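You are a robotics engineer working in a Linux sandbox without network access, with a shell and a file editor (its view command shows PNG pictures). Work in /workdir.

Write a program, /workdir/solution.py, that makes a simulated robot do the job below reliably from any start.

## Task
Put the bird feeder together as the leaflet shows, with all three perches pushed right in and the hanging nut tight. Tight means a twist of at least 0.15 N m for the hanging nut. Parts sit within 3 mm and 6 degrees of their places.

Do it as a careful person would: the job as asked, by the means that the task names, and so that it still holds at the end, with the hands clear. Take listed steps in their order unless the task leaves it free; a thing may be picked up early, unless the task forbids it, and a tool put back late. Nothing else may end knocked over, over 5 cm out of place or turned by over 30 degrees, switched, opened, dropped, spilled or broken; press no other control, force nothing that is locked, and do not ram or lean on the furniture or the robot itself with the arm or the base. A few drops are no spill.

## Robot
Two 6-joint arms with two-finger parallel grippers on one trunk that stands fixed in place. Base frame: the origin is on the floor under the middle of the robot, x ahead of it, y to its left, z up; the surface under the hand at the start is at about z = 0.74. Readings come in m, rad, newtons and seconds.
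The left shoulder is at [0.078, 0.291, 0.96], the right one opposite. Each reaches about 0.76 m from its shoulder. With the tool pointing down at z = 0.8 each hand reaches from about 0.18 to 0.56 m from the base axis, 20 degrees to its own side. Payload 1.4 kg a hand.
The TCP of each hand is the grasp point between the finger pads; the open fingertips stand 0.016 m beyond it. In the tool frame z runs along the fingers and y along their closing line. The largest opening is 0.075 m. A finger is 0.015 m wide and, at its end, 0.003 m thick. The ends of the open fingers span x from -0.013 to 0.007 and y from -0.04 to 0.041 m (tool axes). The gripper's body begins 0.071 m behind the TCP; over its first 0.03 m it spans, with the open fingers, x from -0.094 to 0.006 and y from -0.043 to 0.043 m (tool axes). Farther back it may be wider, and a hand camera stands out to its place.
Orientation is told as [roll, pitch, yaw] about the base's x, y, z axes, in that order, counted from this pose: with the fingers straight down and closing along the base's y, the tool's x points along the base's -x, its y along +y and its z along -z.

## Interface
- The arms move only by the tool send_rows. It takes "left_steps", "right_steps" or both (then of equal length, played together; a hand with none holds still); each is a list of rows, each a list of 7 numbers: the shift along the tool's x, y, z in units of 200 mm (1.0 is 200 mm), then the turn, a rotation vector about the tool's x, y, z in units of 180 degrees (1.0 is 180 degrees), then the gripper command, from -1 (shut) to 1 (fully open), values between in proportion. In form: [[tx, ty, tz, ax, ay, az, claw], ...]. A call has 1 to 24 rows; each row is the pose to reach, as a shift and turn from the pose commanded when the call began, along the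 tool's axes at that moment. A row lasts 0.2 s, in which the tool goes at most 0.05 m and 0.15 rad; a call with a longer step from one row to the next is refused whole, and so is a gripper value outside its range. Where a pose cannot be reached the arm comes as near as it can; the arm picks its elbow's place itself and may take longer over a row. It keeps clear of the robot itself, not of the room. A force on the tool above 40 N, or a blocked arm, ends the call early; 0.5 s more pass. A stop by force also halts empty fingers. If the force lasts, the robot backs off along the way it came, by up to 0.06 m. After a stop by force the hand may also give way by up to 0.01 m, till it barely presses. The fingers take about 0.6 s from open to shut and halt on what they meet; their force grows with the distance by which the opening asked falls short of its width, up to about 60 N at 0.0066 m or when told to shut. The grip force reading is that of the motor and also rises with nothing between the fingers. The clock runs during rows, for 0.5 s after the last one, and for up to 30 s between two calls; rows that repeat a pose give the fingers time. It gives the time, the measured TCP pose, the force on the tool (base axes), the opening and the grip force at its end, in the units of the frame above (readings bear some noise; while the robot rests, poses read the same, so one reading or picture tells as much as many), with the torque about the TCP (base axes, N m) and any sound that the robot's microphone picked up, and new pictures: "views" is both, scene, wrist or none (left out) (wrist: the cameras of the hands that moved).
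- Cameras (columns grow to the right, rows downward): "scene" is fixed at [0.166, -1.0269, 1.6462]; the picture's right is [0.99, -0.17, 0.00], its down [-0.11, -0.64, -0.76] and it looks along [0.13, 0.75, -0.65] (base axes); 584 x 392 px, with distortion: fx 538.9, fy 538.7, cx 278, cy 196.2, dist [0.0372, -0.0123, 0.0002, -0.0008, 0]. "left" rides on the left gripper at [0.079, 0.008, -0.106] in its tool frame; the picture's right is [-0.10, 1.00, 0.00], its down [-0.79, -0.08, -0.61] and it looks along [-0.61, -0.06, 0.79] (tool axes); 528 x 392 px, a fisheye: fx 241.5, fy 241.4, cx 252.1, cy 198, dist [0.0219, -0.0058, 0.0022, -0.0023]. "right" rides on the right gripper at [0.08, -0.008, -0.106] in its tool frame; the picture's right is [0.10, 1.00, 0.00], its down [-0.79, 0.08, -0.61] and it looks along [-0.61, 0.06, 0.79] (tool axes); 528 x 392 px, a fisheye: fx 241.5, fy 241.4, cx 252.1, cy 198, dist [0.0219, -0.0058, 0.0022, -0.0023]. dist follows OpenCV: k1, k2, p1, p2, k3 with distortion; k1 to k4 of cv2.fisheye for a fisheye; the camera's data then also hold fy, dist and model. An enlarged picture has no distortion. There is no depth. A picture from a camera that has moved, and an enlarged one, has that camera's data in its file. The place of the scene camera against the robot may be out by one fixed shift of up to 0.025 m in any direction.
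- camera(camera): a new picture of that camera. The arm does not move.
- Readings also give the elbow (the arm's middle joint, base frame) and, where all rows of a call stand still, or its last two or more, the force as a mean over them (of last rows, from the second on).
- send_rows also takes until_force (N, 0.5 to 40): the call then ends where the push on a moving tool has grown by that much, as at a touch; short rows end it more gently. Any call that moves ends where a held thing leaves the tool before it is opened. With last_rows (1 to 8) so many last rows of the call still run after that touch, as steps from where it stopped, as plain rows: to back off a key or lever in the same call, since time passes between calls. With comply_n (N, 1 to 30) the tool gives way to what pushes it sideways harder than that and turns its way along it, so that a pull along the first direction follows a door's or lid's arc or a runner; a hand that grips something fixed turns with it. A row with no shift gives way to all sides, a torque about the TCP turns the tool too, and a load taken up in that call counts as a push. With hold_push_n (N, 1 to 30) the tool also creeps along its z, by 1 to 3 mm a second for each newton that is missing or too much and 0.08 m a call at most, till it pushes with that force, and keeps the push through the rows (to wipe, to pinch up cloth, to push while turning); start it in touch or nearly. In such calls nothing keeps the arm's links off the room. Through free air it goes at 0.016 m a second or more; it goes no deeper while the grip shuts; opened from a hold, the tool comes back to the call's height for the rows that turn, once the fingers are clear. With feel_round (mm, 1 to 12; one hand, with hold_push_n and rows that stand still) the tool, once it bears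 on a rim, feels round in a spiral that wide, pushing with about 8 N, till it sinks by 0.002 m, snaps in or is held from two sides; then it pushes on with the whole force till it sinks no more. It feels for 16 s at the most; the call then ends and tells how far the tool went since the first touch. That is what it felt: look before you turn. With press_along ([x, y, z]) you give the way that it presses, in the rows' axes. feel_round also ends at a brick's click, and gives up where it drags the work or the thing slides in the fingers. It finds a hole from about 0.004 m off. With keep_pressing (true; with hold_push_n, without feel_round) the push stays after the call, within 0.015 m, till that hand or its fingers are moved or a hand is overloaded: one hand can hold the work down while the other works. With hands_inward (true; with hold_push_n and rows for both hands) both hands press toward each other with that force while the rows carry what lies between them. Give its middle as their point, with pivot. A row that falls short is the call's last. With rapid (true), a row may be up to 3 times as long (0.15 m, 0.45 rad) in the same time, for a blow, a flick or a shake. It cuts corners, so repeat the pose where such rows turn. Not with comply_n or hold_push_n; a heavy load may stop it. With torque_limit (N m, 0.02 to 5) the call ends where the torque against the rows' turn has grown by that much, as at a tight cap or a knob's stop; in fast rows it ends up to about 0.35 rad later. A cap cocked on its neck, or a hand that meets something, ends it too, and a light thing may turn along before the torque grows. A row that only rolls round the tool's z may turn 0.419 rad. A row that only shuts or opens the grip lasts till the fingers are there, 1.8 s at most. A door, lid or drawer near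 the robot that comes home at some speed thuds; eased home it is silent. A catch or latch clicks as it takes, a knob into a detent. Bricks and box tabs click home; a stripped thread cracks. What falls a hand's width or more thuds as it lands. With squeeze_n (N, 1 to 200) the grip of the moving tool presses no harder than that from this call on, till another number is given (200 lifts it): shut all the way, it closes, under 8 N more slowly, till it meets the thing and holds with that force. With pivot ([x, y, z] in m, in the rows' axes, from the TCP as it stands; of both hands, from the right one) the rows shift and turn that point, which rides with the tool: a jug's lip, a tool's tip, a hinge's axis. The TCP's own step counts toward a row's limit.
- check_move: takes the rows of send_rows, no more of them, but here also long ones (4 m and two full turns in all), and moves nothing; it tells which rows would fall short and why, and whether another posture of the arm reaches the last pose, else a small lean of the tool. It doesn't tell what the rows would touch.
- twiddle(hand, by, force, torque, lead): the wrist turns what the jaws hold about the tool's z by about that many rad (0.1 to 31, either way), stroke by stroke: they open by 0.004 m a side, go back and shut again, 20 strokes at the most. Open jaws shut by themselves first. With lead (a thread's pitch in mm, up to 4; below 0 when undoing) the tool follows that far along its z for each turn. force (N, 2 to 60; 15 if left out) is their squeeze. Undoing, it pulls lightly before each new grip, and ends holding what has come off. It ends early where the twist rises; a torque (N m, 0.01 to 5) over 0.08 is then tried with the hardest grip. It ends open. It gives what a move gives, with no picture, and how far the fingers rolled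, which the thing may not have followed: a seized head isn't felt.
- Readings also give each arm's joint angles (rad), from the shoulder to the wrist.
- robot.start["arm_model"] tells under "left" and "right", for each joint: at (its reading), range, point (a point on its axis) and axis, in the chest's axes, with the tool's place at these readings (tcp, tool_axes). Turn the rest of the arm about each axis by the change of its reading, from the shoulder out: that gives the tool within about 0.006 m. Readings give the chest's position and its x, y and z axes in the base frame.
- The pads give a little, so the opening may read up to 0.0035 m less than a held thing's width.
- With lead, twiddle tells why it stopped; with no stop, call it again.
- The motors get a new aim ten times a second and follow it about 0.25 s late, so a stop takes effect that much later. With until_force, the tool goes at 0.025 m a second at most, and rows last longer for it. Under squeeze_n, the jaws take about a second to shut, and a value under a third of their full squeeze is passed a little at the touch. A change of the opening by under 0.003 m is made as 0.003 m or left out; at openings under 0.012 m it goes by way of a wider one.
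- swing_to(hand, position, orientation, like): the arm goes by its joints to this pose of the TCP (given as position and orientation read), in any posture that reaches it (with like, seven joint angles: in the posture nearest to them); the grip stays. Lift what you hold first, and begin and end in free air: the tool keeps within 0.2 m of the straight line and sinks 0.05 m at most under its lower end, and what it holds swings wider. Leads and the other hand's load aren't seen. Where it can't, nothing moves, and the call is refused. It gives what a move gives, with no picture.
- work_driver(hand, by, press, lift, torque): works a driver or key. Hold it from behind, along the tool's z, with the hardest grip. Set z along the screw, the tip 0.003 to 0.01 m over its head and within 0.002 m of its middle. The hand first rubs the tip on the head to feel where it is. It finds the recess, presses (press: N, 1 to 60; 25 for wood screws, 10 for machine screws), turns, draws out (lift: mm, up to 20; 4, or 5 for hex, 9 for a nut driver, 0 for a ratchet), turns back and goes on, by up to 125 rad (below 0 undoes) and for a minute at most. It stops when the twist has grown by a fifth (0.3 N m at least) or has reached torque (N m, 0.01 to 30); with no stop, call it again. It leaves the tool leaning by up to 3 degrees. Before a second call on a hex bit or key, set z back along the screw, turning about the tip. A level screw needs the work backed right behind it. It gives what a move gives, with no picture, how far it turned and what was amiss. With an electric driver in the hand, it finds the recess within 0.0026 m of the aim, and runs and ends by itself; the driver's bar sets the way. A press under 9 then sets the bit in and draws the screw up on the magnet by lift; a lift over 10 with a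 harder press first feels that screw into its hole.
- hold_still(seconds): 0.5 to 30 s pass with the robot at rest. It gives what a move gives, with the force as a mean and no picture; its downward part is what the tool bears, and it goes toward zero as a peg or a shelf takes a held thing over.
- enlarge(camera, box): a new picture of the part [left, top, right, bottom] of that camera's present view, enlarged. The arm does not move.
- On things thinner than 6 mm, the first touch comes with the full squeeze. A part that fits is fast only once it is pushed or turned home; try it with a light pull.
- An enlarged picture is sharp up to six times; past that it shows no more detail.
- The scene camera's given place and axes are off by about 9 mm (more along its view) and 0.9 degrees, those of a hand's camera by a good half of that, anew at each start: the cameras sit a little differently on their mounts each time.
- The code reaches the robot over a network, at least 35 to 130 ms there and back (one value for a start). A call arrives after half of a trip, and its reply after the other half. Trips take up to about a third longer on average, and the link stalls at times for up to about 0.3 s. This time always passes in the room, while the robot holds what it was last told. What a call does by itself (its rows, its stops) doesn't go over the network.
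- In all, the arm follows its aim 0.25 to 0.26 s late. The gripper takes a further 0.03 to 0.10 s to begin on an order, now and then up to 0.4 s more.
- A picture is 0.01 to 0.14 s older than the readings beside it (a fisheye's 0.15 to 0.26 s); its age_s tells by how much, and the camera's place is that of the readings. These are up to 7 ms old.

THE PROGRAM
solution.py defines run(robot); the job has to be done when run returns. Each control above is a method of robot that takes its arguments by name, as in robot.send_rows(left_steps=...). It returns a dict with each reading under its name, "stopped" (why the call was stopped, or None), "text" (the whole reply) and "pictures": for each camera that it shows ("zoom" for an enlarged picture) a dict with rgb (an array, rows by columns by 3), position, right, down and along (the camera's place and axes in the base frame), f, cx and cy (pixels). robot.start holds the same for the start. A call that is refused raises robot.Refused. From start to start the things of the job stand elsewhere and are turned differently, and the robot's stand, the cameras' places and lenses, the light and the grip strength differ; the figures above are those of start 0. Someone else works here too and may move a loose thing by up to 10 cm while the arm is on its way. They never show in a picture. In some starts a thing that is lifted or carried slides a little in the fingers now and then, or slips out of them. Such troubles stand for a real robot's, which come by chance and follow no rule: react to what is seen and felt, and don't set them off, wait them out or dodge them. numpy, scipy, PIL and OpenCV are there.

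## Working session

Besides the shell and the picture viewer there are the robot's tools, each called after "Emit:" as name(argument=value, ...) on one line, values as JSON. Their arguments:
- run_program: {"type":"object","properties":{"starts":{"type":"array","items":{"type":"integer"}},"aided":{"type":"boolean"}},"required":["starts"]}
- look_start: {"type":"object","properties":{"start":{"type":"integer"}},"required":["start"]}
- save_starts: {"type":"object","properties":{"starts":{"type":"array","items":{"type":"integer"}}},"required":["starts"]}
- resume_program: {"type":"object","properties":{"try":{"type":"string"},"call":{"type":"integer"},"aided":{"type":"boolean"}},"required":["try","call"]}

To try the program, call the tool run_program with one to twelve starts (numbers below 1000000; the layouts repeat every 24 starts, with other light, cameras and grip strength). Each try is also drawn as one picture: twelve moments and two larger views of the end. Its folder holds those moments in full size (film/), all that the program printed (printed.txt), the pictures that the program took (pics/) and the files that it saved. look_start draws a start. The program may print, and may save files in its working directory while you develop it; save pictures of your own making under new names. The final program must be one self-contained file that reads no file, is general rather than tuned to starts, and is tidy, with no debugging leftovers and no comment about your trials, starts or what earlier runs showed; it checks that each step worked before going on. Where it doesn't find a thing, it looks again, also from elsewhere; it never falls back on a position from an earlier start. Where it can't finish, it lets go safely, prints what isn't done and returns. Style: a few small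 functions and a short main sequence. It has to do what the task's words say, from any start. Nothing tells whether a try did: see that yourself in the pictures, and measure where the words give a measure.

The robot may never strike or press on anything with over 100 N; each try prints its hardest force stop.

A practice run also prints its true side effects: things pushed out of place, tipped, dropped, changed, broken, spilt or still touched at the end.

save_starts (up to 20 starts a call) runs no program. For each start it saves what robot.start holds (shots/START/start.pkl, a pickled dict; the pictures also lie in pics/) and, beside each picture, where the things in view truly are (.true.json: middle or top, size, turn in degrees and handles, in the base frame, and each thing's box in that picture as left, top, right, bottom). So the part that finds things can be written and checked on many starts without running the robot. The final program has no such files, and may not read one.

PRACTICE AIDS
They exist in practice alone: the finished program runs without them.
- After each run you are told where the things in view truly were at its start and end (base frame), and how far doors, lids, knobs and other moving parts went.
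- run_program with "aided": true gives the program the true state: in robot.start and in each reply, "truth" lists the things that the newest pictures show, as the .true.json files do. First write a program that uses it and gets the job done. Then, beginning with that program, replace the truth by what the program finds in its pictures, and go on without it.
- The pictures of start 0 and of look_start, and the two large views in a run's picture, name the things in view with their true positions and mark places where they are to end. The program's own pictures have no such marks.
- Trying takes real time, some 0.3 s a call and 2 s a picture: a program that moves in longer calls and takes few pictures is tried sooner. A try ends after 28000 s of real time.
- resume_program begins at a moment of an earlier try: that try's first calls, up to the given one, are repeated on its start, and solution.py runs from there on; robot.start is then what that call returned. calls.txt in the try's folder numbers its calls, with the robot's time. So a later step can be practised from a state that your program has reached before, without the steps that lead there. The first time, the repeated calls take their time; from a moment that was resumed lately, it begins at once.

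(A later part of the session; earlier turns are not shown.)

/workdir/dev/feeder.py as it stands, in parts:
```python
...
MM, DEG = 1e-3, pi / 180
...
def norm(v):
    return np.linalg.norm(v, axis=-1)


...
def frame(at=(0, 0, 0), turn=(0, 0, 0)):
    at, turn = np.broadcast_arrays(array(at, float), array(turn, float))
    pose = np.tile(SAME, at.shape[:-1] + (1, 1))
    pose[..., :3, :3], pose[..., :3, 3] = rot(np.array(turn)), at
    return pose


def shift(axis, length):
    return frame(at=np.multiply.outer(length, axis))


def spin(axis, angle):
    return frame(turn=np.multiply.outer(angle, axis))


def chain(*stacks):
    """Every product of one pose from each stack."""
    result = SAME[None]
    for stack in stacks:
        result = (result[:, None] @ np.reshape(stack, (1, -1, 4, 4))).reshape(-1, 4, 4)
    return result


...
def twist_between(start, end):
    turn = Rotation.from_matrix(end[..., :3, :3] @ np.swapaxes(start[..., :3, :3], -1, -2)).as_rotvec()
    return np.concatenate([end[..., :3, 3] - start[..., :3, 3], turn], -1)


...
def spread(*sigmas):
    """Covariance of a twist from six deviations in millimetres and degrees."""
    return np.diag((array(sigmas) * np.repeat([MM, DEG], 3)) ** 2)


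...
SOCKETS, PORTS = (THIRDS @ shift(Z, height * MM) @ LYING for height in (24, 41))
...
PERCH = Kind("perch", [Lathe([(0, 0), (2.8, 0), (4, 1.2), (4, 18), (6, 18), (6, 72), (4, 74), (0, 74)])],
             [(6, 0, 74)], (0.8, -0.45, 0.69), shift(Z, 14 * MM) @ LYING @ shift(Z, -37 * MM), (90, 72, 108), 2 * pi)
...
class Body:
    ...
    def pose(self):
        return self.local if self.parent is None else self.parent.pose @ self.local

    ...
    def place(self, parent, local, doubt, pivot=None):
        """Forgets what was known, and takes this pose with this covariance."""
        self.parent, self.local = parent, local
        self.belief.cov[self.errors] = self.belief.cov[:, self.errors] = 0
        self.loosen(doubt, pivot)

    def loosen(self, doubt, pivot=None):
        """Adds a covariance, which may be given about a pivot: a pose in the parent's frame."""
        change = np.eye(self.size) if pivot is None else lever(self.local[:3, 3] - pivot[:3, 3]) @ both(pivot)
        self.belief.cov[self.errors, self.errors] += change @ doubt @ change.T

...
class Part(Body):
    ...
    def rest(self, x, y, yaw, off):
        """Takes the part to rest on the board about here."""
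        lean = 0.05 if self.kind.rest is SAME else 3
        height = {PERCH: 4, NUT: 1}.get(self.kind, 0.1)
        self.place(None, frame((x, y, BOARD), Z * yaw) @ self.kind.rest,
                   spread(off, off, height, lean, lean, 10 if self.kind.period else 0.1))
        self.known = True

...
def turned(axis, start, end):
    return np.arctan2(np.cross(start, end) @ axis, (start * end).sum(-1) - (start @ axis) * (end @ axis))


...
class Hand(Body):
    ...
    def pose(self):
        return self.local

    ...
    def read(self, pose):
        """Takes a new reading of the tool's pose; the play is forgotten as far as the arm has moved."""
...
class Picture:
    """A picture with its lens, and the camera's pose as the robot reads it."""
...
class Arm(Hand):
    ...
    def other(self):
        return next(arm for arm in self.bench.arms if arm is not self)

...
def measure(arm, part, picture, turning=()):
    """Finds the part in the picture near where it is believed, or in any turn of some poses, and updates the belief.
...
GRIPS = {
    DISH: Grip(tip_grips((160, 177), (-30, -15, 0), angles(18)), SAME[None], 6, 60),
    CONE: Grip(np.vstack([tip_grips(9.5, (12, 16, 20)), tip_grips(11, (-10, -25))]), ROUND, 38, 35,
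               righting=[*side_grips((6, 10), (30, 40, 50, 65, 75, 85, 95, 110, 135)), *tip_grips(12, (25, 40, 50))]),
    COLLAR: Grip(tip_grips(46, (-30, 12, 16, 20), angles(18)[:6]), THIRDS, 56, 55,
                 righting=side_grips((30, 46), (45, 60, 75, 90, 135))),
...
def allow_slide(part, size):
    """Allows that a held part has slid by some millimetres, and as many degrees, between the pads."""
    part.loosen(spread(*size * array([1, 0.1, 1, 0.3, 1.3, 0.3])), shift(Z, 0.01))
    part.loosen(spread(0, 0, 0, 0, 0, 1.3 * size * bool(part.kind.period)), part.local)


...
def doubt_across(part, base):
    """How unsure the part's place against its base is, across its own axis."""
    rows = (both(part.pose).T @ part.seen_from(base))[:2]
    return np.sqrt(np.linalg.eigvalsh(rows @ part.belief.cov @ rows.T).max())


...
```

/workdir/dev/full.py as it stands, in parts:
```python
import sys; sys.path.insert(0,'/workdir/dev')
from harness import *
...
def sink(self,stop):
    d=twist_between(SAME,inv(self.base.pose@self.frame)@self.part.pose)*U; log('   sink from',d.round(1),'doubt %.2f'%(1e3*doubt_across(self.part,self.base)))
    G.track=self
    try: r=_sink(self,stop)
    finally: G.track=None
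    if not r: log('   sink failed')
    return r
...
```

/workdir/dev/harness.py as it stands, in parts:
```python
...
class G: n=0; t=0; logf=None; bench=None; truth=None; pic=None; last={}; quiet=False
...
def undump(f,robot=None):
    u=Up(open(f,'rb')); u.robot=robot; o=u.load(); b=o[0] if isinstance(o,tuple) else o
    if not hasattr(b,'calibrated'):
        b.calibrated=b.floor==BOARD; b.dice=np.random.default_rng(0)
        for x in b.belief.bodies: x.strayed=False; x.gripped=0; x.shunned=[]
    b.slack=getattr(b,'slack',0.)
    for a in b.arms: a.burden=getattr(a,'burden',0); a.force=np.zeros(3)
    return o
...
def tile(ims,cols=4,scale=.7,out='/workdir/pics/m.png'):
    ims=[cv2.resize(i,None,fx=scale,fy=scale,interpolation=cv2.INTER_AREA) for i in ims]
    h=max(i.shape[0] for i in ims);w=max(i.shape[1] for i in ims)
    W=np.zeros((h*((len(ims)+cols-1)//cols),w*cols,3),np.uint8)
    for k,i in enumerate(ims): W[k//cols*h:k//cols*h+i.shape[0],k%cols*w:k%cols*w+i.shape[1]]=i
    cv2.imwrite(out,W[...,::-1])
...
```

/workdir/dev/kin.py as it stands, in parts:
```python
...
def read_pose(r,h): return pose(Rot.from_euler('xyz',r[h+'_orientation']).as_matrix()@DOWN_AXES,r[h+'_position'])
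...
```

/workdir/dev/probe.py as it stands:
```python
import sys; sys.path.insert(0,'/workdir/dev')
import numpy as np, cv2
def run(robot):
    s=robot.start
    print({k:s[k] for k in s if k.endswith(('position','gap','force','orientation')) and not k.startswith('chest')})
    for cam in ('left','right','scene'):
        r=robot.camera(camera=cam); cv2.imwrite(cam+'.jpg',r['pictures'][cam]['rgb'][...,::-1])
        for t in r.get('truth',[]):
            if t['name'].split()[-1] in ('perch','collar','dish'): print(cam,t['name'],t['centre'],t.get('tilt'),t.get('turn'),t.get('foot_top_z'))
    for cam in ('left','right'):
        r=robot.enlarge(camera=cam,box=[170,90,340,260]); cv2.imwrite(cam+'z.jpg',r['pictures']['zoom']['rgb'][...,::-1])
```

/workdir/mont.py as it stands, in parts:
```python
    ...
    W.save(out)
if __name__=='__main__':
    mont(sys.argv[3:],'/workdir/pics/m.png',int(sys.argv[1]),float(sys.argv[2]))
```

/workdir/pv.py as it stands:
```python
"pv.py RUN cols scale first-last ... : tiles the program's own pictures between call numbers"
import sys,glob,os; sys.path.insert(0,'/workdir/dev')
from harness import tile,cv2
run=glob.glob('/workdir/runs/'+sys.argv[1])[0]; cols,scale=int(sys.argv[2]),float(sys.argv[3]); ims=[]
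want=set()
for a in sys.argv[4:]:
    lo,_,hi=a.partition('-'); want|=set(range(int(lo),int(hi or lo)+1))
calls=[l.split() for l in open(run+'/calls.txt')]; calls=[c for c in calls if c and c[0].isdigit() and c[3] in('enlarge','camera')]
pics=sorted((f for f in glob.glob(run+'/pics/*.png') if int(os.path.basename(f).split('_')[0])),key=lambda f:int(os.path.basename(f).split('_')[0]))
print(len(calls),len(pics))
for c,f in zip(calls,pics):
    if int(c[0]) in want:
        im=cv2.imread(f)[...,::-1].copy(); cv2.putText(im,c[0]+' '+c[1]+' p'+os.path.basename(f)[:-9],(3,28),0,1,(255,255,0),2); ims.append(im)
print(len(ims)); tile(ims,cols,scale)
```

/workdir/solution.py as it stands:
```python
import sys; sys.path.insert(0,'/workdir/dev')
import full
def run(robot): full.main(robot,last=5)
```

Emit:
run_program(starts=[146,158,167,170,182,191], aided=true)

```text
start 146: the program ran to its end; ended at 480 s after 338 calls; force stops 0; side effects: none; picture: runs/091_start146/film.png
truly, at the start (base frame, m): feeder dish middle [0.351, 0.061, 0.84], turned -124.0 degrees; seed cone middle [0.548, 0.143, 0.762], turned 55.0 degrees; port collar middle [0.549, 0.227, 0.778], turned 9.0 degrees; perch middle [0.366, -0.169, 0.763], turned -89.0 degrees; perch middle [0.368, -0.229, 0.763], turned -89.0 degrees; perch middle [0.369, -0.289, 0.763], turned -89.0 degrees; seed tube middle [0.302, 0.217, 0.791], turned -70.0 degrees; feeder roof middle [0.545, -0.155, 0.765], turned -75.0 degrees; hanging nut middle [0.406, -0.332, 0.758], turned -70.0 degrees; bird feeder parts board middle [0.431, 0.003, 0.751], turned -89.0 degrees
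truly, at the end (base frame, m): feeder dish middle [0.386, 0.003, 0.84], turned 108.0 degrees; seed cone middle [0.387, 0.003, 0.776], turned 114.0 degrees; port collar middle [0.38, 0.01, 0.792], turned -132.0 degrees; perch middle [0.336, 0.05, 0.784], turned -134.0 degrees; perch middle [0.451, 0.024, 0.785], turned 106.0 degrees; perch middle [0.372, -0.062, 0.785], turned -13.0 degrees; seed tube middle [0.302, 0.217, 0.791], turned -70.0 degrees; feeder roof middle [0.545, -0.155, 0.765], turned -75.0 degrees; hanging nut middle [0.406, -0.332, 0.758], turned -70.0 degrees; bird feeder parts board middle [0.431, 0.003, 0.751], turned -89.0 degrees; sponge middle [0.585, -0.655, 0.896]; coffee bean beaker middle [0.44, -0.75, 0.92], turned 90.0 degrees

start 158: the program ran to its end; ended at 636 s after 448 calls; force stops 0; side effects: none; picture: runs/091_start158/film.png
truly, at the start (base frame, m): feeder dish middle [0.511, 0.084, 0.84], turned 113.0 degrees; seed cone middle [0.372, 0.009, 0.762], turned -28.0 degrees; port collar middle [0.484, 0.428, 0.778], turned -168.0 degrees; perch middle [0.421, -0.115, 0.763], turned -90.0 degrees; perch middle [0.421, -0.175, 0.763], turned -90.0 degrees; perch middle [0.421, -0.235, 0.763], turned -90.0 degrees; seed tube middle [0.301, 0.114, 0.788], turned -61.0 degrees; feeder roof middle [0.524, -0.358, 0.765], turned -94.0 degrees; hanging nut middle [0.526, -0.254, 0.758], turned 15.0 degrees; bird feeder parts board middle [0.49, 0.055, 0.751], turned -90.0 degrees
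truly, at the end (base frame, m): feeder dish middle [0.458, 0.021, 0.84], turned -145.0 degrees; seed cone middle [0.458, 0.02, 0.776], turned 58.0 degrees; port collar middle [0.454, 0.028, 0.792], turned -144.0 degrees; perch middle [0.42, 0.076, 0.785], turned -149.0 degrees; perch middle [0.526, 0.028, 0.785], turned 97.0 degrees; perch middle [0.431, -0.04, 0.785], turned -25.0 degrees; seed tube middle [0.342, 0.098, 0.791], turned -58.0 degrees; feeder roof middle [0.524, -0.358, 0.765], turned -94.0 degrees; hanging nut middle [0.527, -0.254, 0.758], turned 15.0 degrees; bird feeder parts board middle [0.49, 0.055, 0.751], turned -90.0 degrees; coffee bean beaker middle [0.49, -0.7, 0.92], turned 90.0 degrees; sponge middle [0.635, -0.605, 0.896]

start 167: the program ran to its end; ended at 692 s after 455 calls; force stops 0; side effects: none; picture: runs/091_start167/film.png
truly, at the start (base frame, m): feeder dish middle [0.499, -0.073, 0.84], turned 88.0 degrees; seed cone middle [0.388, 0.226, 0.762], turned 97.0 degrees; port collar middle [0.53, 0.145, 0.778], turned -156.0 degrees; perch middle [0.421, -0.215, 0.763], turned -90.0 degrees; perch middle [0.421, -0.275, 0.763], turned -90.0 degrees; perch middle [0.421, -0.335, 0.763], turned -90.0 degrees; seed tube middle [0.356, 0.112, 0.791], turned 63.0 degrees; feeder roof middle [0.59, -0.286, 0.765], turned 31.0 degrees; hanging nut middle [0.593, -0.423, 0.758], turned -65.0 degrees; bird feeder parts board middle [0.49, -0.045, 0.751], turned -90.0 degrees
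truly, at the end (base frame, m): feeder dish middle [0.482, 0.126, 0.84], turned -28.0 degrees; seed cone middle [0.483, 0.126, 0.776], turned 142.0 degrees; port collar middle [0.478, 0.134, 0.792], turned -148.0 degrees; perch middle [0.446, 0.184, 0.785], turned -146.0 degrees; perch middle [0.55, 0.13, 0.785], turned 94.0 degrees; perch middle [0.451, 0.067, 0.785], turned -29.0 degrees; seed tube middle [0.356, 0.112, 0.791], turned 63.0 degrees; feeder roof middle [0.59, -0.286, 0.765], turned 31.0 degrees; hanging nut middle [0.592, -0.422, 0.758], turned -65.0 degrees; bird feeder parts board middle [0.49, -0.045, 0.751], turned -90.0 degrees
171 trouble: the left arm cannot bring the collar there

start 170: the program ran to its end; ended at 527 s after 361 calls; force stops 0; side effects: none; picture: runs/091_start170/film.png
truly, at the start (base frame, m): feeder dish middle [0.351, 0.061, 0.84], turned -124.0 degrees; seed cone middle [0.548, 0.143, 0.762], turned 55.0 degrees; port collar middle [0.549, 0.227, 0.778], turned 9.0 degrees; perch middle [0.366, -0.169, 0.763], turned -89.0 degrees; perch middle [0.368, -0.229, 0.763], turned -89.0 degrees; perch middle [0.369, -0.289, 0.763], turned -89.0 degrees; seed tube middle [0.302, 0.217, 0.791], turned -70.0 degrees; feeder roof middle [0.545, -0.155, 0.765], turned -75.0 degrees; hanging nut middle [0.406, -0.332, 0.758], turned -70.0 degrees; bird feeder parts board middle [0.431, 0.003, 0.751], turned -89.0 degrees
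truly, at the end (base frame, m): feeder dish middle [0.393, -0.049, 0.84], turned -28.0 degrees; seed cone middle [0.393, -0.049, 0.776], turned -24.0 degrees; port collar middle [0.388, -0.041, 0.792], turned -148.0 degrees; perch middle [0.461, -0.045, 0.785], turned 94.0 degrees; perch middle [0.357, 0.009, 0.785], turned -149.0 degrees; perch middle [0.362, -0.108, 0.785], turned -27.0 degrees; seed tube middle [0.302, 0.217, 0.791], turned -70.0 degrees; feeder roof middle [0.545, -0.155, 0.765], turned -75.0 degrees; hanging nut middle [0.406, -0.332, 0.758], turned -70.0 degrees; bird feeder parts board middle [0.431, 0.003, 0.751], turned -89.0 degrees; sponge middle [0.585, -0.655, 0.896]

start 182: the program ran to its end; ended at 704 s after 477 calls; force stops 0; side effects: none; picture: runs/091_start182/film.png
truly, at the start (base frame, m): feeder dish middle [0.511, 0.084, 0.84], turned 113.0 degrees; seed cone middle [0.372, 0.009, 0.762], turned -27.0 degrees; port collar middle [0.484, 0.429, 0.778], turned -168.0 degrees; perch middle [0.421, -0.115, 0.763], turned -90.0 degrees; perch middle [0.421, -0.175, 0.763], turned -90.0 degrees; perch middle [0.421, -0.235, 0.763], turned -90.0 degrees; seed tube middle [0.301, 0.114, 0.788], turned -61.0 degrees; feeder roof middle [0.524, -0.358, 0.765], turned -94.0 degrees; hanging nut middle [0.526, -0.254, 0.758], turned 16.0 degrees; coffee bean beaker middle [0.49, -0.7, 0.92], turned 90.0 degrees; bird feeder parts board middle [0.49, 0.055, 0.751], turned -90.0 degrees; sponge middle [0.635, -0.605, 0.896]
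truly, at the end (base frame, m): feeder dish middle [0.501, 0.093, 0.84], turned -124.0 degrees; port collar middle [0.494, 0.098, 0.792], turned -124.0 degrees; perch middle [0.443, 0.133, 0.784], turned -129.0 degrees; perch middle [0.562, 0.122, 0.785], turned 116.0 degrees; perch middle [0.496, 0.026, 0.785], turned -4.0 degrees; seed tube middle [0.387, 0.1, 0.791], turned -29.0 degrees; feeder roof middle [0.524, -0.358, 0.765], turned -94.0 degrees; hanging nut middle [0.527, -0.254, 0.758], turned 15.0 degrees; bird feeder parts board middle [0.49, 0.055, 0.751], turned -90.0 degrees; coffee bean beaker middle [0.49, -0.7, 0.92], turned 90.0 degrees; sponge middle [0.635, -0.605, 0.896]
348 trouble: the dish slipped out

start 191: the program ran to its end; ended at 535 s after 389 calls; force stops 0; side effects: none; picture: runs/091_start191/film.png
truly, at the start (base frame, m): feeder dish middle [0.499, -0.073, 0.84], turned 88.0 degrees; seed cone middle [0.388, 0.226, 0.762], turned 97.0 degrees; port collar middle [0.53, 0.145, 0.778], turned -156.0 degrees; perch middle [0.421, -0.215, 0.763], turned -90.0 degrees; perch middle [0.421, -0.275, 0.763], turned -90.0 degrees; perch middle [0.421, -0.335, 0.763], turned -90.0 degrees; seed tube middle [0.356, 0.112, 0.791], turned 63.0 degrees; feeder roof middle [0.59, -0.286, 0.765], turned 31.0 degrees; hanging nut middle [0.593, -0.423, 0.758], turned -65.0 degrees; bird feeder parts board middle [0.49, -0.045, 0.751], turned -90.0 degrees
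truly, at the end (base frame, m): feeder dish middle [0.416, -0.081, 0.84], turned 142.0 degrees; seed cone middle [0.417, -0.081, 0.776], turned -13.0 degrees; port collar middle [0.422, -0.074, 0.792], turned 142.0 degrees; perch middle [0.46, -0.028, 0.785], turned 140.0 degrees; perch middle [0.441, -0.144, 0.785], turned 25.0 degrees; perch middle [0.35, -0.072, 0.785], turned -97.0 degrees; seed tube middle [0.356, 0.112, 0.791], turned 63.0 degrees; feeder roof middle [0.59, -0.286, 0.765], turned 31.0 degrees; hanging nut middle [0.593, -0.422, 0.758], turned -65.0 degrees; bird feeder parts board middle [0.49, -0.045, 0.751], turned -90.0 degrees
```

```bash
cd /workdir; for d in runs/091_*; do echo == $d; awk '/> enter/{e=1} /> let_go/{e=0} e' $d/log.txt | awk '/ perch /{p=1} p' | grep -E 'ERR|wiggle|probe|watch_across|sink from|NO' | awk '{k=$3; if(k=="ERR"){last=$0} else {if(last)print last; last=""; print}}' | cut -c1-150 | head -24; done
```

```text
== runs/091_start146
 195  269.6       ERR rel [ 0.   1.3 -1.3] collar [ 5.7  1.5 13.  -0.1  0.3  0.9] doubt 1.04
 196  275.7 > watch_across 
 198  280.0 see L collar NO agree 0.75 chi 30.4 size 200 [-12.7 -10.1   1.7  -0.1  -0.1  -0.5] 0.6s
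 201  280.0       ERR rel [ 0.6 -0.2 -0.6] collar [-0.4  0.9 13.4  0.1  0.1  1.1] doubt 1.22
 206  286.8    sink from [-0.6 -0.4 50.9 -0.3  0.7 -0.4] doubt 1.29
 247  342.1       ERR rel [-0.  -0.2 -0.6] collar [-0.2  0.7 13.3  0.   0.1  0.7] doubt 0.57
 248  344.3    sink from [-0.9  0.6 51.6  0.2 -0.2 -0. ] doubt 0.61
 320  454.1       ERR rel [ 0.2  0.1 -1.2] collar [ 0.  -0.  13.1 -0.   0.1  0.5] doubt 0.54
 324  459.2    sink from [-1.7 -0.1 52.7  0.2  0.1 -0. ] doubt 0.62
== runs/091_start158
 293  406.6       ERR rel [-2.4  0.5  0.9] collar [   0.2   -0.2   13.3   -0.1    0.  -120.4] doubt 1.45
 294  406.6 see R collar NO agree 0.00 chi 0.4 size 200 [-0.1  0.4  0.6  0.1 -0.   0. ] 0.2s
 295  406.6       ERR rel [-1.1 -0.9  0.3] collar [   0.2   -0.2   13.2   -0.1   -0.  -120.4] doubt 1.04
 296  412.0 > watch_across 
 301  419.5       ERR rel [ 0.1 -0.3  0.6] collar [   0.3   -0.2   13.1   -0.    -0.1 -120.4] doubt 0.48
 309  428.3    sink from [-0.9 -0.3 52.9  0.1  0.8  0.7] doubt 0.93
 349  486.9       ERR rel [0.8 1.8 2.1] collar [   0.3   -0.2   13.2   -0.1   -0.2 -120.4] doubt 1.44
 350  486.9 see R collar NO agree 0.00 chi 0.2 size 200 [ 0.1  0.5  0.4  0.1 -0.   0. ] 0.2s
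 351  486.9       ERR rel [-0.   1.5  1.2] collar [   0.3   -0.2   13.2   -0.1   -0.2 -120.4] doubt 0.92
 352  489.6 > watch_across 
 357  495.2       ERR rel [0.7 1.2 0.5] collar [   0.2   -0.3   13.    -0.2   -0.3 -120.4] doubt 0.52
 361  500.3    sink from [-0.3 -0.4 51.  -0.4 -0.9 -0.1] doubt 0.83
 422  598.1       ERR rel [-2.7  1.   0.3] collar [   0.4   -0.2   13.    -0.2   -0.2 -120.3] doubt 1.28
 423  598.1 see R collar NO agree 0.00 chi 0.4 size 200 [-0.4  0.4  0.2  0.   0.   0.1] 0.2s
 424  598.1       ERR rel [-1.2 -0.1  0.4] collar [   0.3   -0.2   13.    -0.2   -0.2 -120.3] doubt 0.96
 425  602.0 > watch_across 
 429  606.5       ERR rel [-0.6  0.7 -0.5] collar [   0.3   -0.1   13.    -0.1   -0.2 -120.3] doubt 0.41
 432  610.4    sink from [-1.2 -0.3 51.6 -0.2  0.8 -0.5] doubt 0.47
== runs/091_start167
 295  434.9       ERR rel [-0.8  0.   0.8] collar [ -0.5  -0.4  13.3  -0.1   0.3 119.5] doubt 0.45
 299  440.2    sink from [-1.2 -0.2 50.1  0.2 -0.   0.1] doubt 0.55
 363  550.5       ERR rel [ 1.3 -0.8  0. ] collar [ -0.    0.1  13.3  -0.2   0.1 119.5] doubt 0.58
 369  557.8    sink from [-1.3 -0.3 51.7 -0.1  0.6 -0.2] doubt 0.76
 434  655.9       ERR rel [ 0.4 -1.  -0.2] collar [  0.1  -0.1  13.2  -0.2   0.  119.5] doubt 0.49
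 439  662.2    sink from [-1.6  0.4 53.5 -0.3  0.1 -0.6] doubt 0.65
 441  664.8    wiggle
 443  672.6    sink from [-5.7  0.3 33.7 -0.3  2.5  0.5] doubt 1.01
== runs/091_start170
 199  285.9       ERR rel [ 0.4  1.4 -0.4] collar [  0.3   0.1  13.4   0.1  -0.1 120. ] doubt 0.44
 202  289.9    sink from [-1.5  0.4 51.5  0.4 -0.4  0.9] doubt 0.57
 271  396.8       ERR rel [ 0.7 -0.  -0.5] collar [  0.4   0.2  13.2   0.1  -0.1 120.1] doubt 0.53
 272  398.9    sink from [-0.3  0.1 51.5 -0.1  0.1 -0.1] doubt 0.56
 342  502.6       ERR rel [ 0.4  0.4 -0.6] collar [  0.2   0.1  13.3  -0.   -0.2 120.2] doubt 0.53
 347  508.8    sink from [-1.  -0.1 50.  -0.2  1.3 -0.5] doubt 0.58
== runs/091_start182
 303  429.3       ERR rel [-1.7  2.   1. ] collar [  -0.6   -0.4   13.4   -0.1   -0.1 -120.3] doubt 1.56
 304  429.3 see R collar NO agree 0.00 chi 13.0 size 200 [ 2.2 -1.1 -0.9 -0.2 -0.7  0.5] 0.3s
 305  429.3       ERR rel [-0.3 -0.  -0.2] collar [  -0.6   -0.4   13.4   -0.1   -0.1 -120.3] doubt 0.66
 306  435.2 > watch_across 
 311  442.5       ERR rel [-0.2 -0.6 -0.4] collar [  -0.7   -0.4   13.3   -0.1   -0.1 -120.2] doubt 0.39
 315  447.6    sink from [ 0.1  0.1 50.9  0.1  1.2  0.1] doubt 0.68
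 377  552.6       ERR rel [-0.   0.9 -0.4] collar [  -0.5   -0.5   13.4   -0.2   -0.2 -120.1] doubt 0.84
 378  552.6 see L collar NO agree 0.32 chi 8.6 size 200 [-1.3 -2.3 -0.4 -0.2  0.1 -0. ] 0.4s
 380  552.6       ERR rel [ 0.8  0.5 -0.3] collar [  -0.1   -4.4    9.8   -7.4   -4.4 -114.5] doubt 0.82
 381  557.1 > watch_across 
 383  562.0 see R collar NO agree 0.29 chi 24.5 size 200 [-2.6  3.7  4.5 -0.5 -1.1  1.8] 0.5s
 386  562.0       ERR rel [ 0.5  0.4 -0.2] collar [  -0.3    0.5   12.    -0.    -0.4 -112.2] doubt 1.30
 390  568.6    sink from [-0.5 -0.8 50.1 -0.1 -0.1  0.2] doubt 1.38
 457  676.6       ERR rel [-0.4  1.  -1. ] collar [   0.1    0.4   12.9   -0.1   -0.  -112.1] doubt 0.49
 464  684.5    sink from [ 0.   0.7 48.7  0.1  0.1  0.4] doubt 0.83
== runs/091_start191
 246  338.6       ERR rel [ 1.1  0.6 -0.5] collar [  -0.2    0.    13.4   -0.1   -0.3 -120.3] doubt 0.48
 254  347.2    sink from [-0.5  2.1 51.6 -0.2  1.3  0.1] doubt 0.76
 295  395.9       ERR rel [ 2.1 -0.4  0.4] collar [  -0.4   -0.    13.3   -0.2   -0.3 -120.2] doubt 1.00
 296  395.9 see R collar NO agree 0.00 chi 0.0 size 200 [ 0.2 -0.   0.1  0.  -0.  -0. ] 0.2s
 296  395.9       ERR rel [ 2.1 -0.4  0.4] collar [  -0.4   -0.    13.3   -0.2   -0.3 -120.2] doubt 1.00
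 297  395.9 see R dish NO agree 0.00 chi 0.0 size 200 [ 0.1  0.1  0.1  0.  -0.   0. ] 0.1s
 297  395.9       ERR rel [ 2.1 -0.4  0.4] collar [  -0.4   -0.    13.3   -0.2   -0.3 -120.2] doubt 1.00
 298  401.2 > watch_across 
 302  405.0       ERR rel [ 0.3 -0.5  0.5] collar [  -0.5   -0.2   13.3   -0.2   -0.3 -120.2] doubt 0.81
 303  407.3    sink from [-0.2 -1.  50.4  0.2  0.4  0.7] doubt 0.83
 370  509.4       ERR rel [-1.5 -1.4  0.6] collar [  -0.4    0.    13.3   -0.2   -0.1 -120.3] doubt 0.58
 375  515.1    sink from [-1.9  0.  51.8 -0.1  0.5 -0.1] doubt 0.65
```

```bash
cd /workdir && cat > dev/t_replay.py <<'EOF'
import sys; sys.path.insert(0,'/workdir/dev')
from harness import *
import feeder as F
def pics(run):
    calls=[l.split() for l in open(run+'/calls.txt')]; calls=[int(c[0]) for c in calls if c and c[0].isdigit() and c[3] in('enlarge','camera')]
    fs=sorted((f for f in glob.glob(run+'/pics/*.png') if int(os.path.basename(f).split('_')[0])),key=lambda f:int(os.path.basename(f).split('_')[0]))
    return dict(zip(calls,fs))
def load(f):
    d=json.load(open(f[:-3]+'json')); d['rgb']=cv2.imread(f)[...,::-1].copy(); return Picture(d)
if __name__=='__main__':
    b,_,_=undump('runs/091_start167/ck_s2.pkl'); P=pics('runs/085_start167'); ims=[]
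    def see(n,arm,part,*a):
        G.n=n; p=load(P[n]); arm.read(p.read_pose@inv(arm.mount)); F.measure(arm,part,p,*a); ims.append(G.im)
        if perch.parent is b.right and part is not None: print('      perch-dish',((perch.middle-b.dish.middle)*1e3).round(1),'doubt %.2f'%(1e3*doubt_across(perch,b.collar)),'local',(twist_between(inv(hold),perch.local)*U).round(1))
    perch=b.perches[1]
    b.dish.rest(.387,.263,29*DEG+0*pi,6); b.collar.loosen(spread(0,0,0,0,0,2))
    s=max(SOCKETS,key=lambda s:-(b.collar.pose@s)[0,2]); print((b.collar.pose@s)[:3,2])
    b.dish.local=b.dish.local@spin(Z,turned(Z,(b.collar.pose@s)[:3,2],-X))
    b.left.gap=0; b.right.gap=.0105
    p=load(P[328]); b.right.read(p.read_pose@inv(b.right.mount))
    true=frame((.298+.037,.264,.785))@spin(Y,-pi/2); g=GRIPS[PERCH]; H=chain(g.turns,g.poses); T=true@H
    hold=H[np.argmin(norm(twist_between(T,b.right.pose[None].repeat(len(T),0))*[1,1,1,.1,.1,.1]))]; print(twist_between(true@hold,b.right.pose)*U)
    perch.place(b.right,inv(hold),spread(.1,.4,.1,1,.1,1)); allow_slide(perch,2)
    see(319,b.right,perch); see(322,b.right,b.collar); see(323,b.right,b.dish); allow_slide(perch,1)
    see(328,b.right,perch); see(329,b.right,b.collar); see(330,b.right,b.dish)
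    see(333,b.left,b.collar); see(334,b.left,b.dish); see(335,b.left,perch)
    print('true: -89 1 -55'); tile(ims,3,.8)
EOF
python3 dev/t_replay.py
```

```text
[-0.85  0.52 -0.  ]
[ 2.21  7.04  3.77  0.52 -0.26 -1.94]
 319    0.0 see R perch ok agree 0.96 chi 0.5 size 196 [ 1.   0.7 -0.7  0.   0.4  0.7] 0.2s
      perch-dish [  41.7 -531.6  -31.1] doubt 15.22 local [-1.   0.2  0.8  0.   0.6 -0.3]
 322    0.0 see R collar ok agree 0.71 chi 5.0 size 200 [ 2.5  9.   1.7  0.1  0.5 -1.6] 0.6s
      perch-dish [ 36.  -52.7  32.1] doubt 1.14 local [-1.   0.2  0.7  0.   0.6 -0.3]
 323    0.0 see R dish ok agree 0.78 chi 7.5 size 199 [-0.1 -0.9  1.1  0.2  0.3  0.2] 0.3s
      perch-dish [ 35.7 -51.7  31.5] doubt 0.96 local [-1.   0.2  0.8  0.   0.6 -0.3]
 328    0.0 see R perch ok agree 0.58 chi 7.4 size 200 [ 2.1  1.4 -1.3 -0.1  1.8  1.8] 0.2s
      perch-dish [-87.4   0.1 -52.6] doubt 1.27 local [-3.   0.4  2.3  0.2  3.  -0.4]
 329    0.0 see R collar NO agree 0.00 chi 0.2 size 200 [ 0.3  0.1  0.5  0.  -0.  -0. ] 0.3s
      perch-dish [-87.4   0.1 -52.6] doubt 1.28 local [-3.   0.4  2.3  0.2  3.  -0.4]
 330    0.0 see R dish NO agree 0.00 chi 0.0 size 200 [ 0.1  0.1  0.2  0.  -0.  -0. ] 0.1s
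      perch-dish [-87.4   0.1 -52.6] doubt 1.28 local [-3.   0.4  2.3  0.2  3.  -0.4]
 333    0.0 see L collar ok agree 0.78 chi 2.7 size 200 [-1.7  0.8 -0.1  0.3  0.3  0.5] 0.5s
      perch-dish [-87.1  -0.2 -52.6] doubt 1.26 local [-3.   0.4  2.3  0.2  3.1 -0.4]
 334    0.0 see L dish ok agree 0.92 chi 1.0 size 172 [ 0.  -0.   0.2 -0.  -0.2 -0. ] 0.3s
      perch-dish [-87.1  -0.2 -52.6] doubt 1.26 local [-3.   0.4  2.4  0.2  3.1 -0.4]
 335    0.0 see L perch ok agree 0.79 chi 17.5 size 193 [-2.1 -0.9 -0.6 -0.4 -1.  -1.5] 0.2s
      perch-dish [-89.   -0.2 -53.5] doubt 0.88 local [-3.2  0.3  2.1  0.4  1.7 -0.3]
true: -89 1 -55
```

View /workdir/pics/m.png

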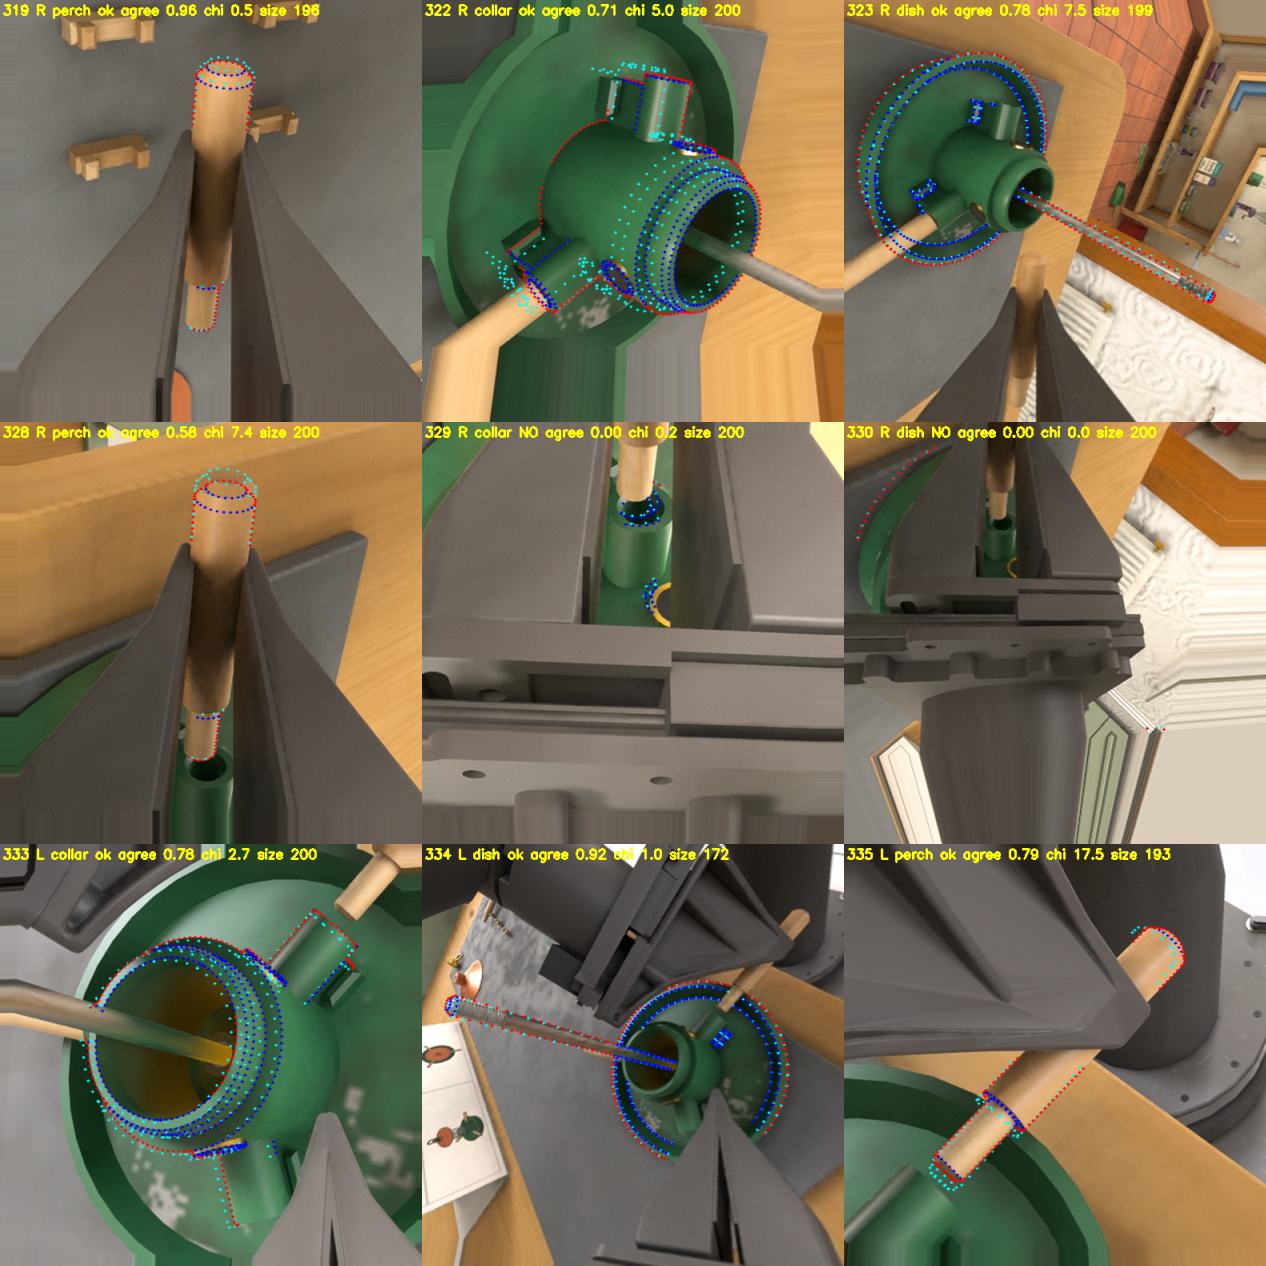

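```bash
cd /workdir && python3 pv.py 085_start158 6 0.45 292-350
```

```text
343 343
20
```

View /workdir/pics/m.png

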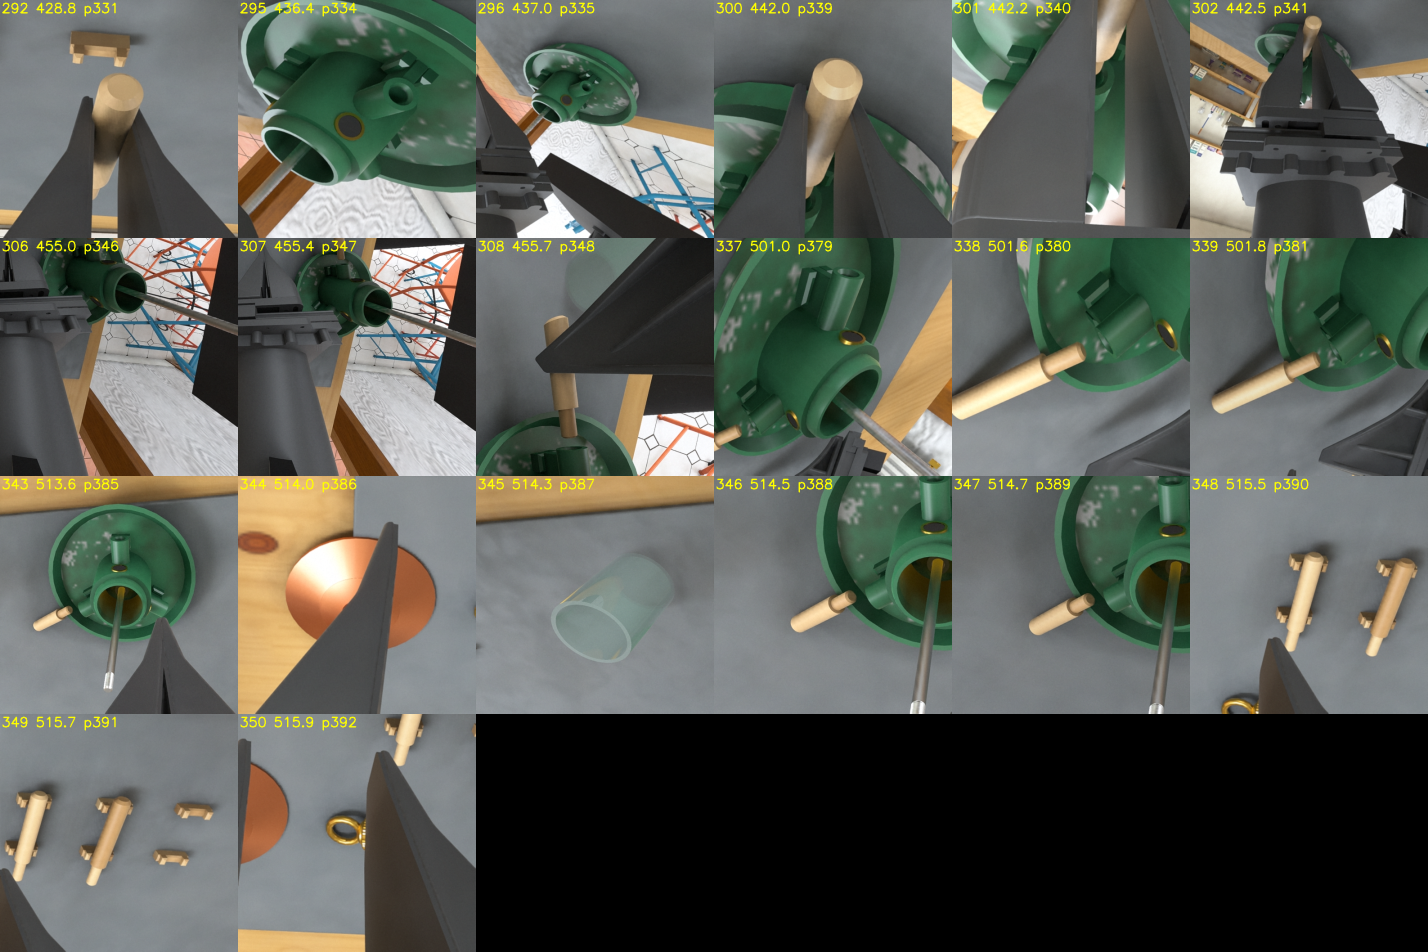

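```bash
cd /workdir && cat > dev/t_replay2.py <<'EOF'
import sys; sys.path.insert(0,'/workdir/dev')
from t_replay import *
def go(start,xy,out,seq,side='right',ck=2,seed=0):
    b,_,_=undump('runs/091_start%d/ck_s%d.pkl'%(start,ck)); P=pics('runs/085_start%d'%start); ims=[]
    arm=getattr(b,side); perch=b.perches[1]; out=array([np.cos(out*DEG),np.sin(out*DEG),0])
    def see(n,arm,part,*a):
        G.n=n; p=load(P[n]); arm.read(p.read_pose@inv(arm.mount)); F.measure(arm,part,p,*a); ims.append(G.im)
        print('      tip in socket frame (down, side, out)',(twist_between(SAME,inv(b.collar.pose@s)@perch.pose)*U).round(1),'doubt %.2f'%(1e3*doubt_across(perch,b.collar)),'local',(twist_between(inv(hold),perch.local)*U).round(1))
    b.dish.rest(*xy,0,6); b.collar.loosen(spread(0,0,0,0,0,2)); s=SOCKETS[0]
    b.dish.local=b.dish.local@spin(Z,turned(Z,(b.collar.pose@s)[:3,2],out))
    arm.other.gap=0; arm.gap=.0105
    p=load(P[seq[3][0]]); arm.read(p.read_pose@inv(arm.mount))
    true=b.collar.pose@s@shift(Z,.055); g=GRIPS[PERCH]; H=chain(g.turns,g.poses); T=true@H
    k=np.argmin(norm(twist_between(T,arm.pose[None].repeat(len(T),0))*[1,1,1,.1,.1,.1])); hold=H[k]; print(k//len(g.poses),k%len(g.poses),twist_between(true@hold,arm.pose)*U)
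    s=s@g.turns[0]
    perch.place(arm,inv(hold),spread(.1,.4,.1,1,.1,1)); allow_slide(perch,2)
    for n,a,what in seq:
        if a=='h' and what=='p' and n!=seq[0][0]: allow_slide(perch,1)
        see(n,arm if a=='h' else arm.other,dict(p=perch,c=b.collar,d=b.dish)[what])
    tile(ims,4,.65)
S=lambda t:[(int(x[:-2]),x[-2],x[-1]) for x in t.split()]
if sys.argv[1]=='146': go(146,(.426,.090),168,S('301hp 303hc 304hd 308hp 309hc 310hd 359hp 360hc 361hd 365oc 366od 367op'))
EOF
python3 dev/t_replay2.py 146
```

```text
0 1 [-3.47  5.65 -3.33 -0.37 -0.85 -0.62]
 301    0.0 see R perch ok agree 0.88 chi 0.3 size 200 [-0.5  0.1 -1.3 -0.   0.9  0.1] 0.2s
      tip in socket frame (down, side, out) [-23.8 373.6 -59.  -12.9   1.3   1. ] doubt 9.76 local [ 0.9  0.1  1.1 -0.   0.9 -0.1]
 303    0.0 see R collar ok agree 0.76 chi 6.5 size 200 [-5.8  6.9 -4.1 -0.3  0.4 -0.4] 0.6s
      tip in socket frame (down, side, out) [-14.8  98.1 -11.1   7.5 -16.6  -1.5] doubt 0.78 local [ 0.9  0.1  0.9 -0.   0.9 -0.1]
 304    0.0 see R dish ok agree 0.86 chi 6.6 size 200 [ 0.3 -0.9 -0.2 -0.  -0.1 -0.1] 0.3s
      tip in socket frame (down, side, out) [-14.8  97.7 -10.9   7.5 -16.7  -1.4] doubt 0.73 local [ 0.9  0.1  0.9 -0.   0.9 -0.1]
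 308    0.0 see R perch ok agree 0.96 chi 0.0 size 200 [-0.1 -0.   0.2 -0.  -0.1 -0.1] 0.2s
      tip in socket frame (down, side, out) [ 0.4  1.2 53.3  0.1  0.3 -0.1] doubt 1.34 local [ 0.9  0.1  0.7 -0.   0.8 -0. ]
 309    0.0 see R collar ok agree 0.61 chi 4.7 size 200 [ 2.1 -0.9  1.3  0.  -0.1 -0.2] 0.5s
      tip in socket frame (down, side, out) [ 1.8  1.  55.  -0.   0.1 -0.1] doubt 0.62 local [ 1.   0.1  0.7 -0.   0.8 -0. ]
 310    0.0 see R dish ok agree 0.76 chi 4.3 size 200 [ 0.6 -0.7 -0.3  0.  -0.   0. ] 0.3s
      tip in socket frame (down, side, out) [ 1.6  0.8 55.3 -0.3  0.1 -0.1] doubt 0.60 local [ 0.9  0.1  0.6 -0.   0.8 -0. ]
 359    0.0 see R perch ok agree 0.95 chi 0.6 size 200 [-0.1 -0.1  0.9 -0.1 -1.  -0.1] 0.2s
      tip in socket frame (down, side, out) [-0.9 -1.2 55.4 -0.2  1.5 -1.1] doubt 0.68 local [ 0.8  0.1 -0.2 -0.1 -0.1  0.1]
 360    0.0 see R collar NO agree 0.55 chi 14.7 size 200 [ 0.1  1.5  0.6  0.1 -0.  -0.1] 0.4s
      tip in socket frame (down, side, out) [-0.9 -1.2 55.5 -0.2  1.5 -1.1] doubt 0.68 local [ 0.8  0.1 -0.2 -0.1 -0.1  0.1]
 361    0.0 see R dish ok agree 0.79 chi 1.9 size 200 vs 0.58 [-0.7  2.2  0.3  0.1 -0.   0. ] 0.5s
      tip in socket frame (down, side, out) [-0.7  0.5 54.6 -0.2  1.5 -1.1] doubt 0.64 local [ 0.7  0.1 -0.2 -0.1 -0.1  0.1]
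 365    0.0 see L collar NO agree 0.47 chi 54.3 size 186 [-17.6  -8.7   0.4   0.5   0.1  -0.3] 0.5s
      tip in socket frame (down, side, out) [-0.7  0.5 54.6 -0.2  1.5 -1.1] doubt 0.64 local [ 0.7  0.1 -0.2 -0.1 -0.1  0.1]
 366    0.0 see L dish NO agree 0.25 chi 21.1 size 200 [-14.3  -4.8   0.7  -0.2   0.2  -0.2] 0.3s
      tip in socket frame (down, side, out) [-0.7  0.5 54.6 -0.2  1.5 -1.1] doubt 0.64 local [ 0.7  0.1 -0.2 -0.1 -0.1  0.1]
 367    0.0 see L perch NO agree 0.74 chi 36.5 size 198 [-16.8  -6.5   2.6  -0.5   0.1   0. ] 0.2s
      tip in socket frame (down, side, out) [-0.7  0.5 54.6 -0.2  1.5 -1.1] doubt 0.64 local [ 0.7  0.1 -0.2 -0.1 -0.1  0.1]
```

View /workdir/pics/m.png

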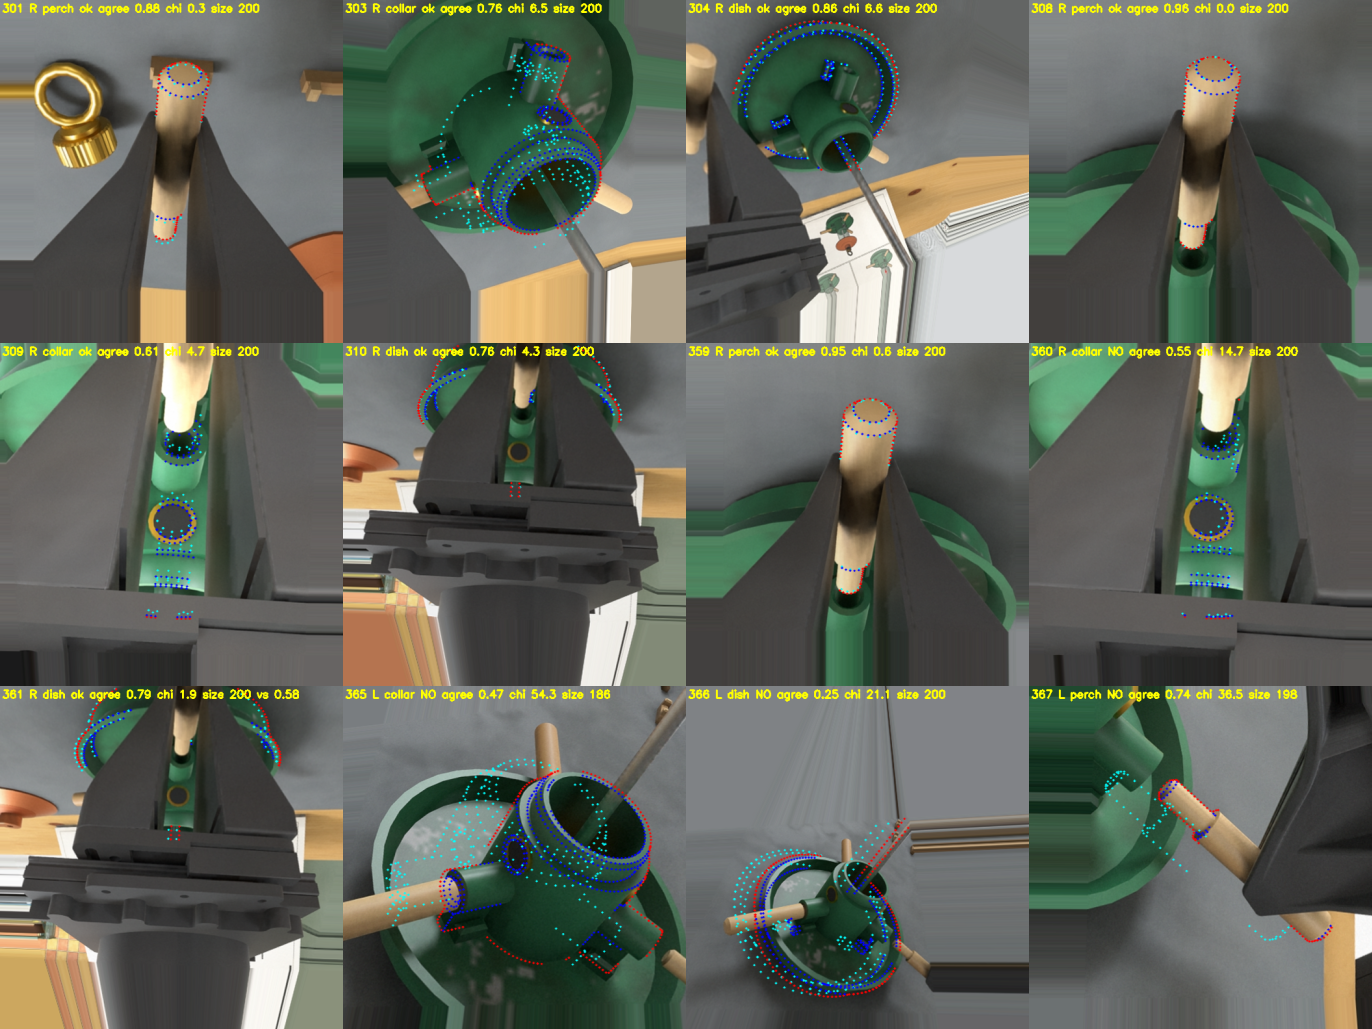

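```bash
cd /workdir && cp dev/probe.py solution.py
```

```text
(no output)
```

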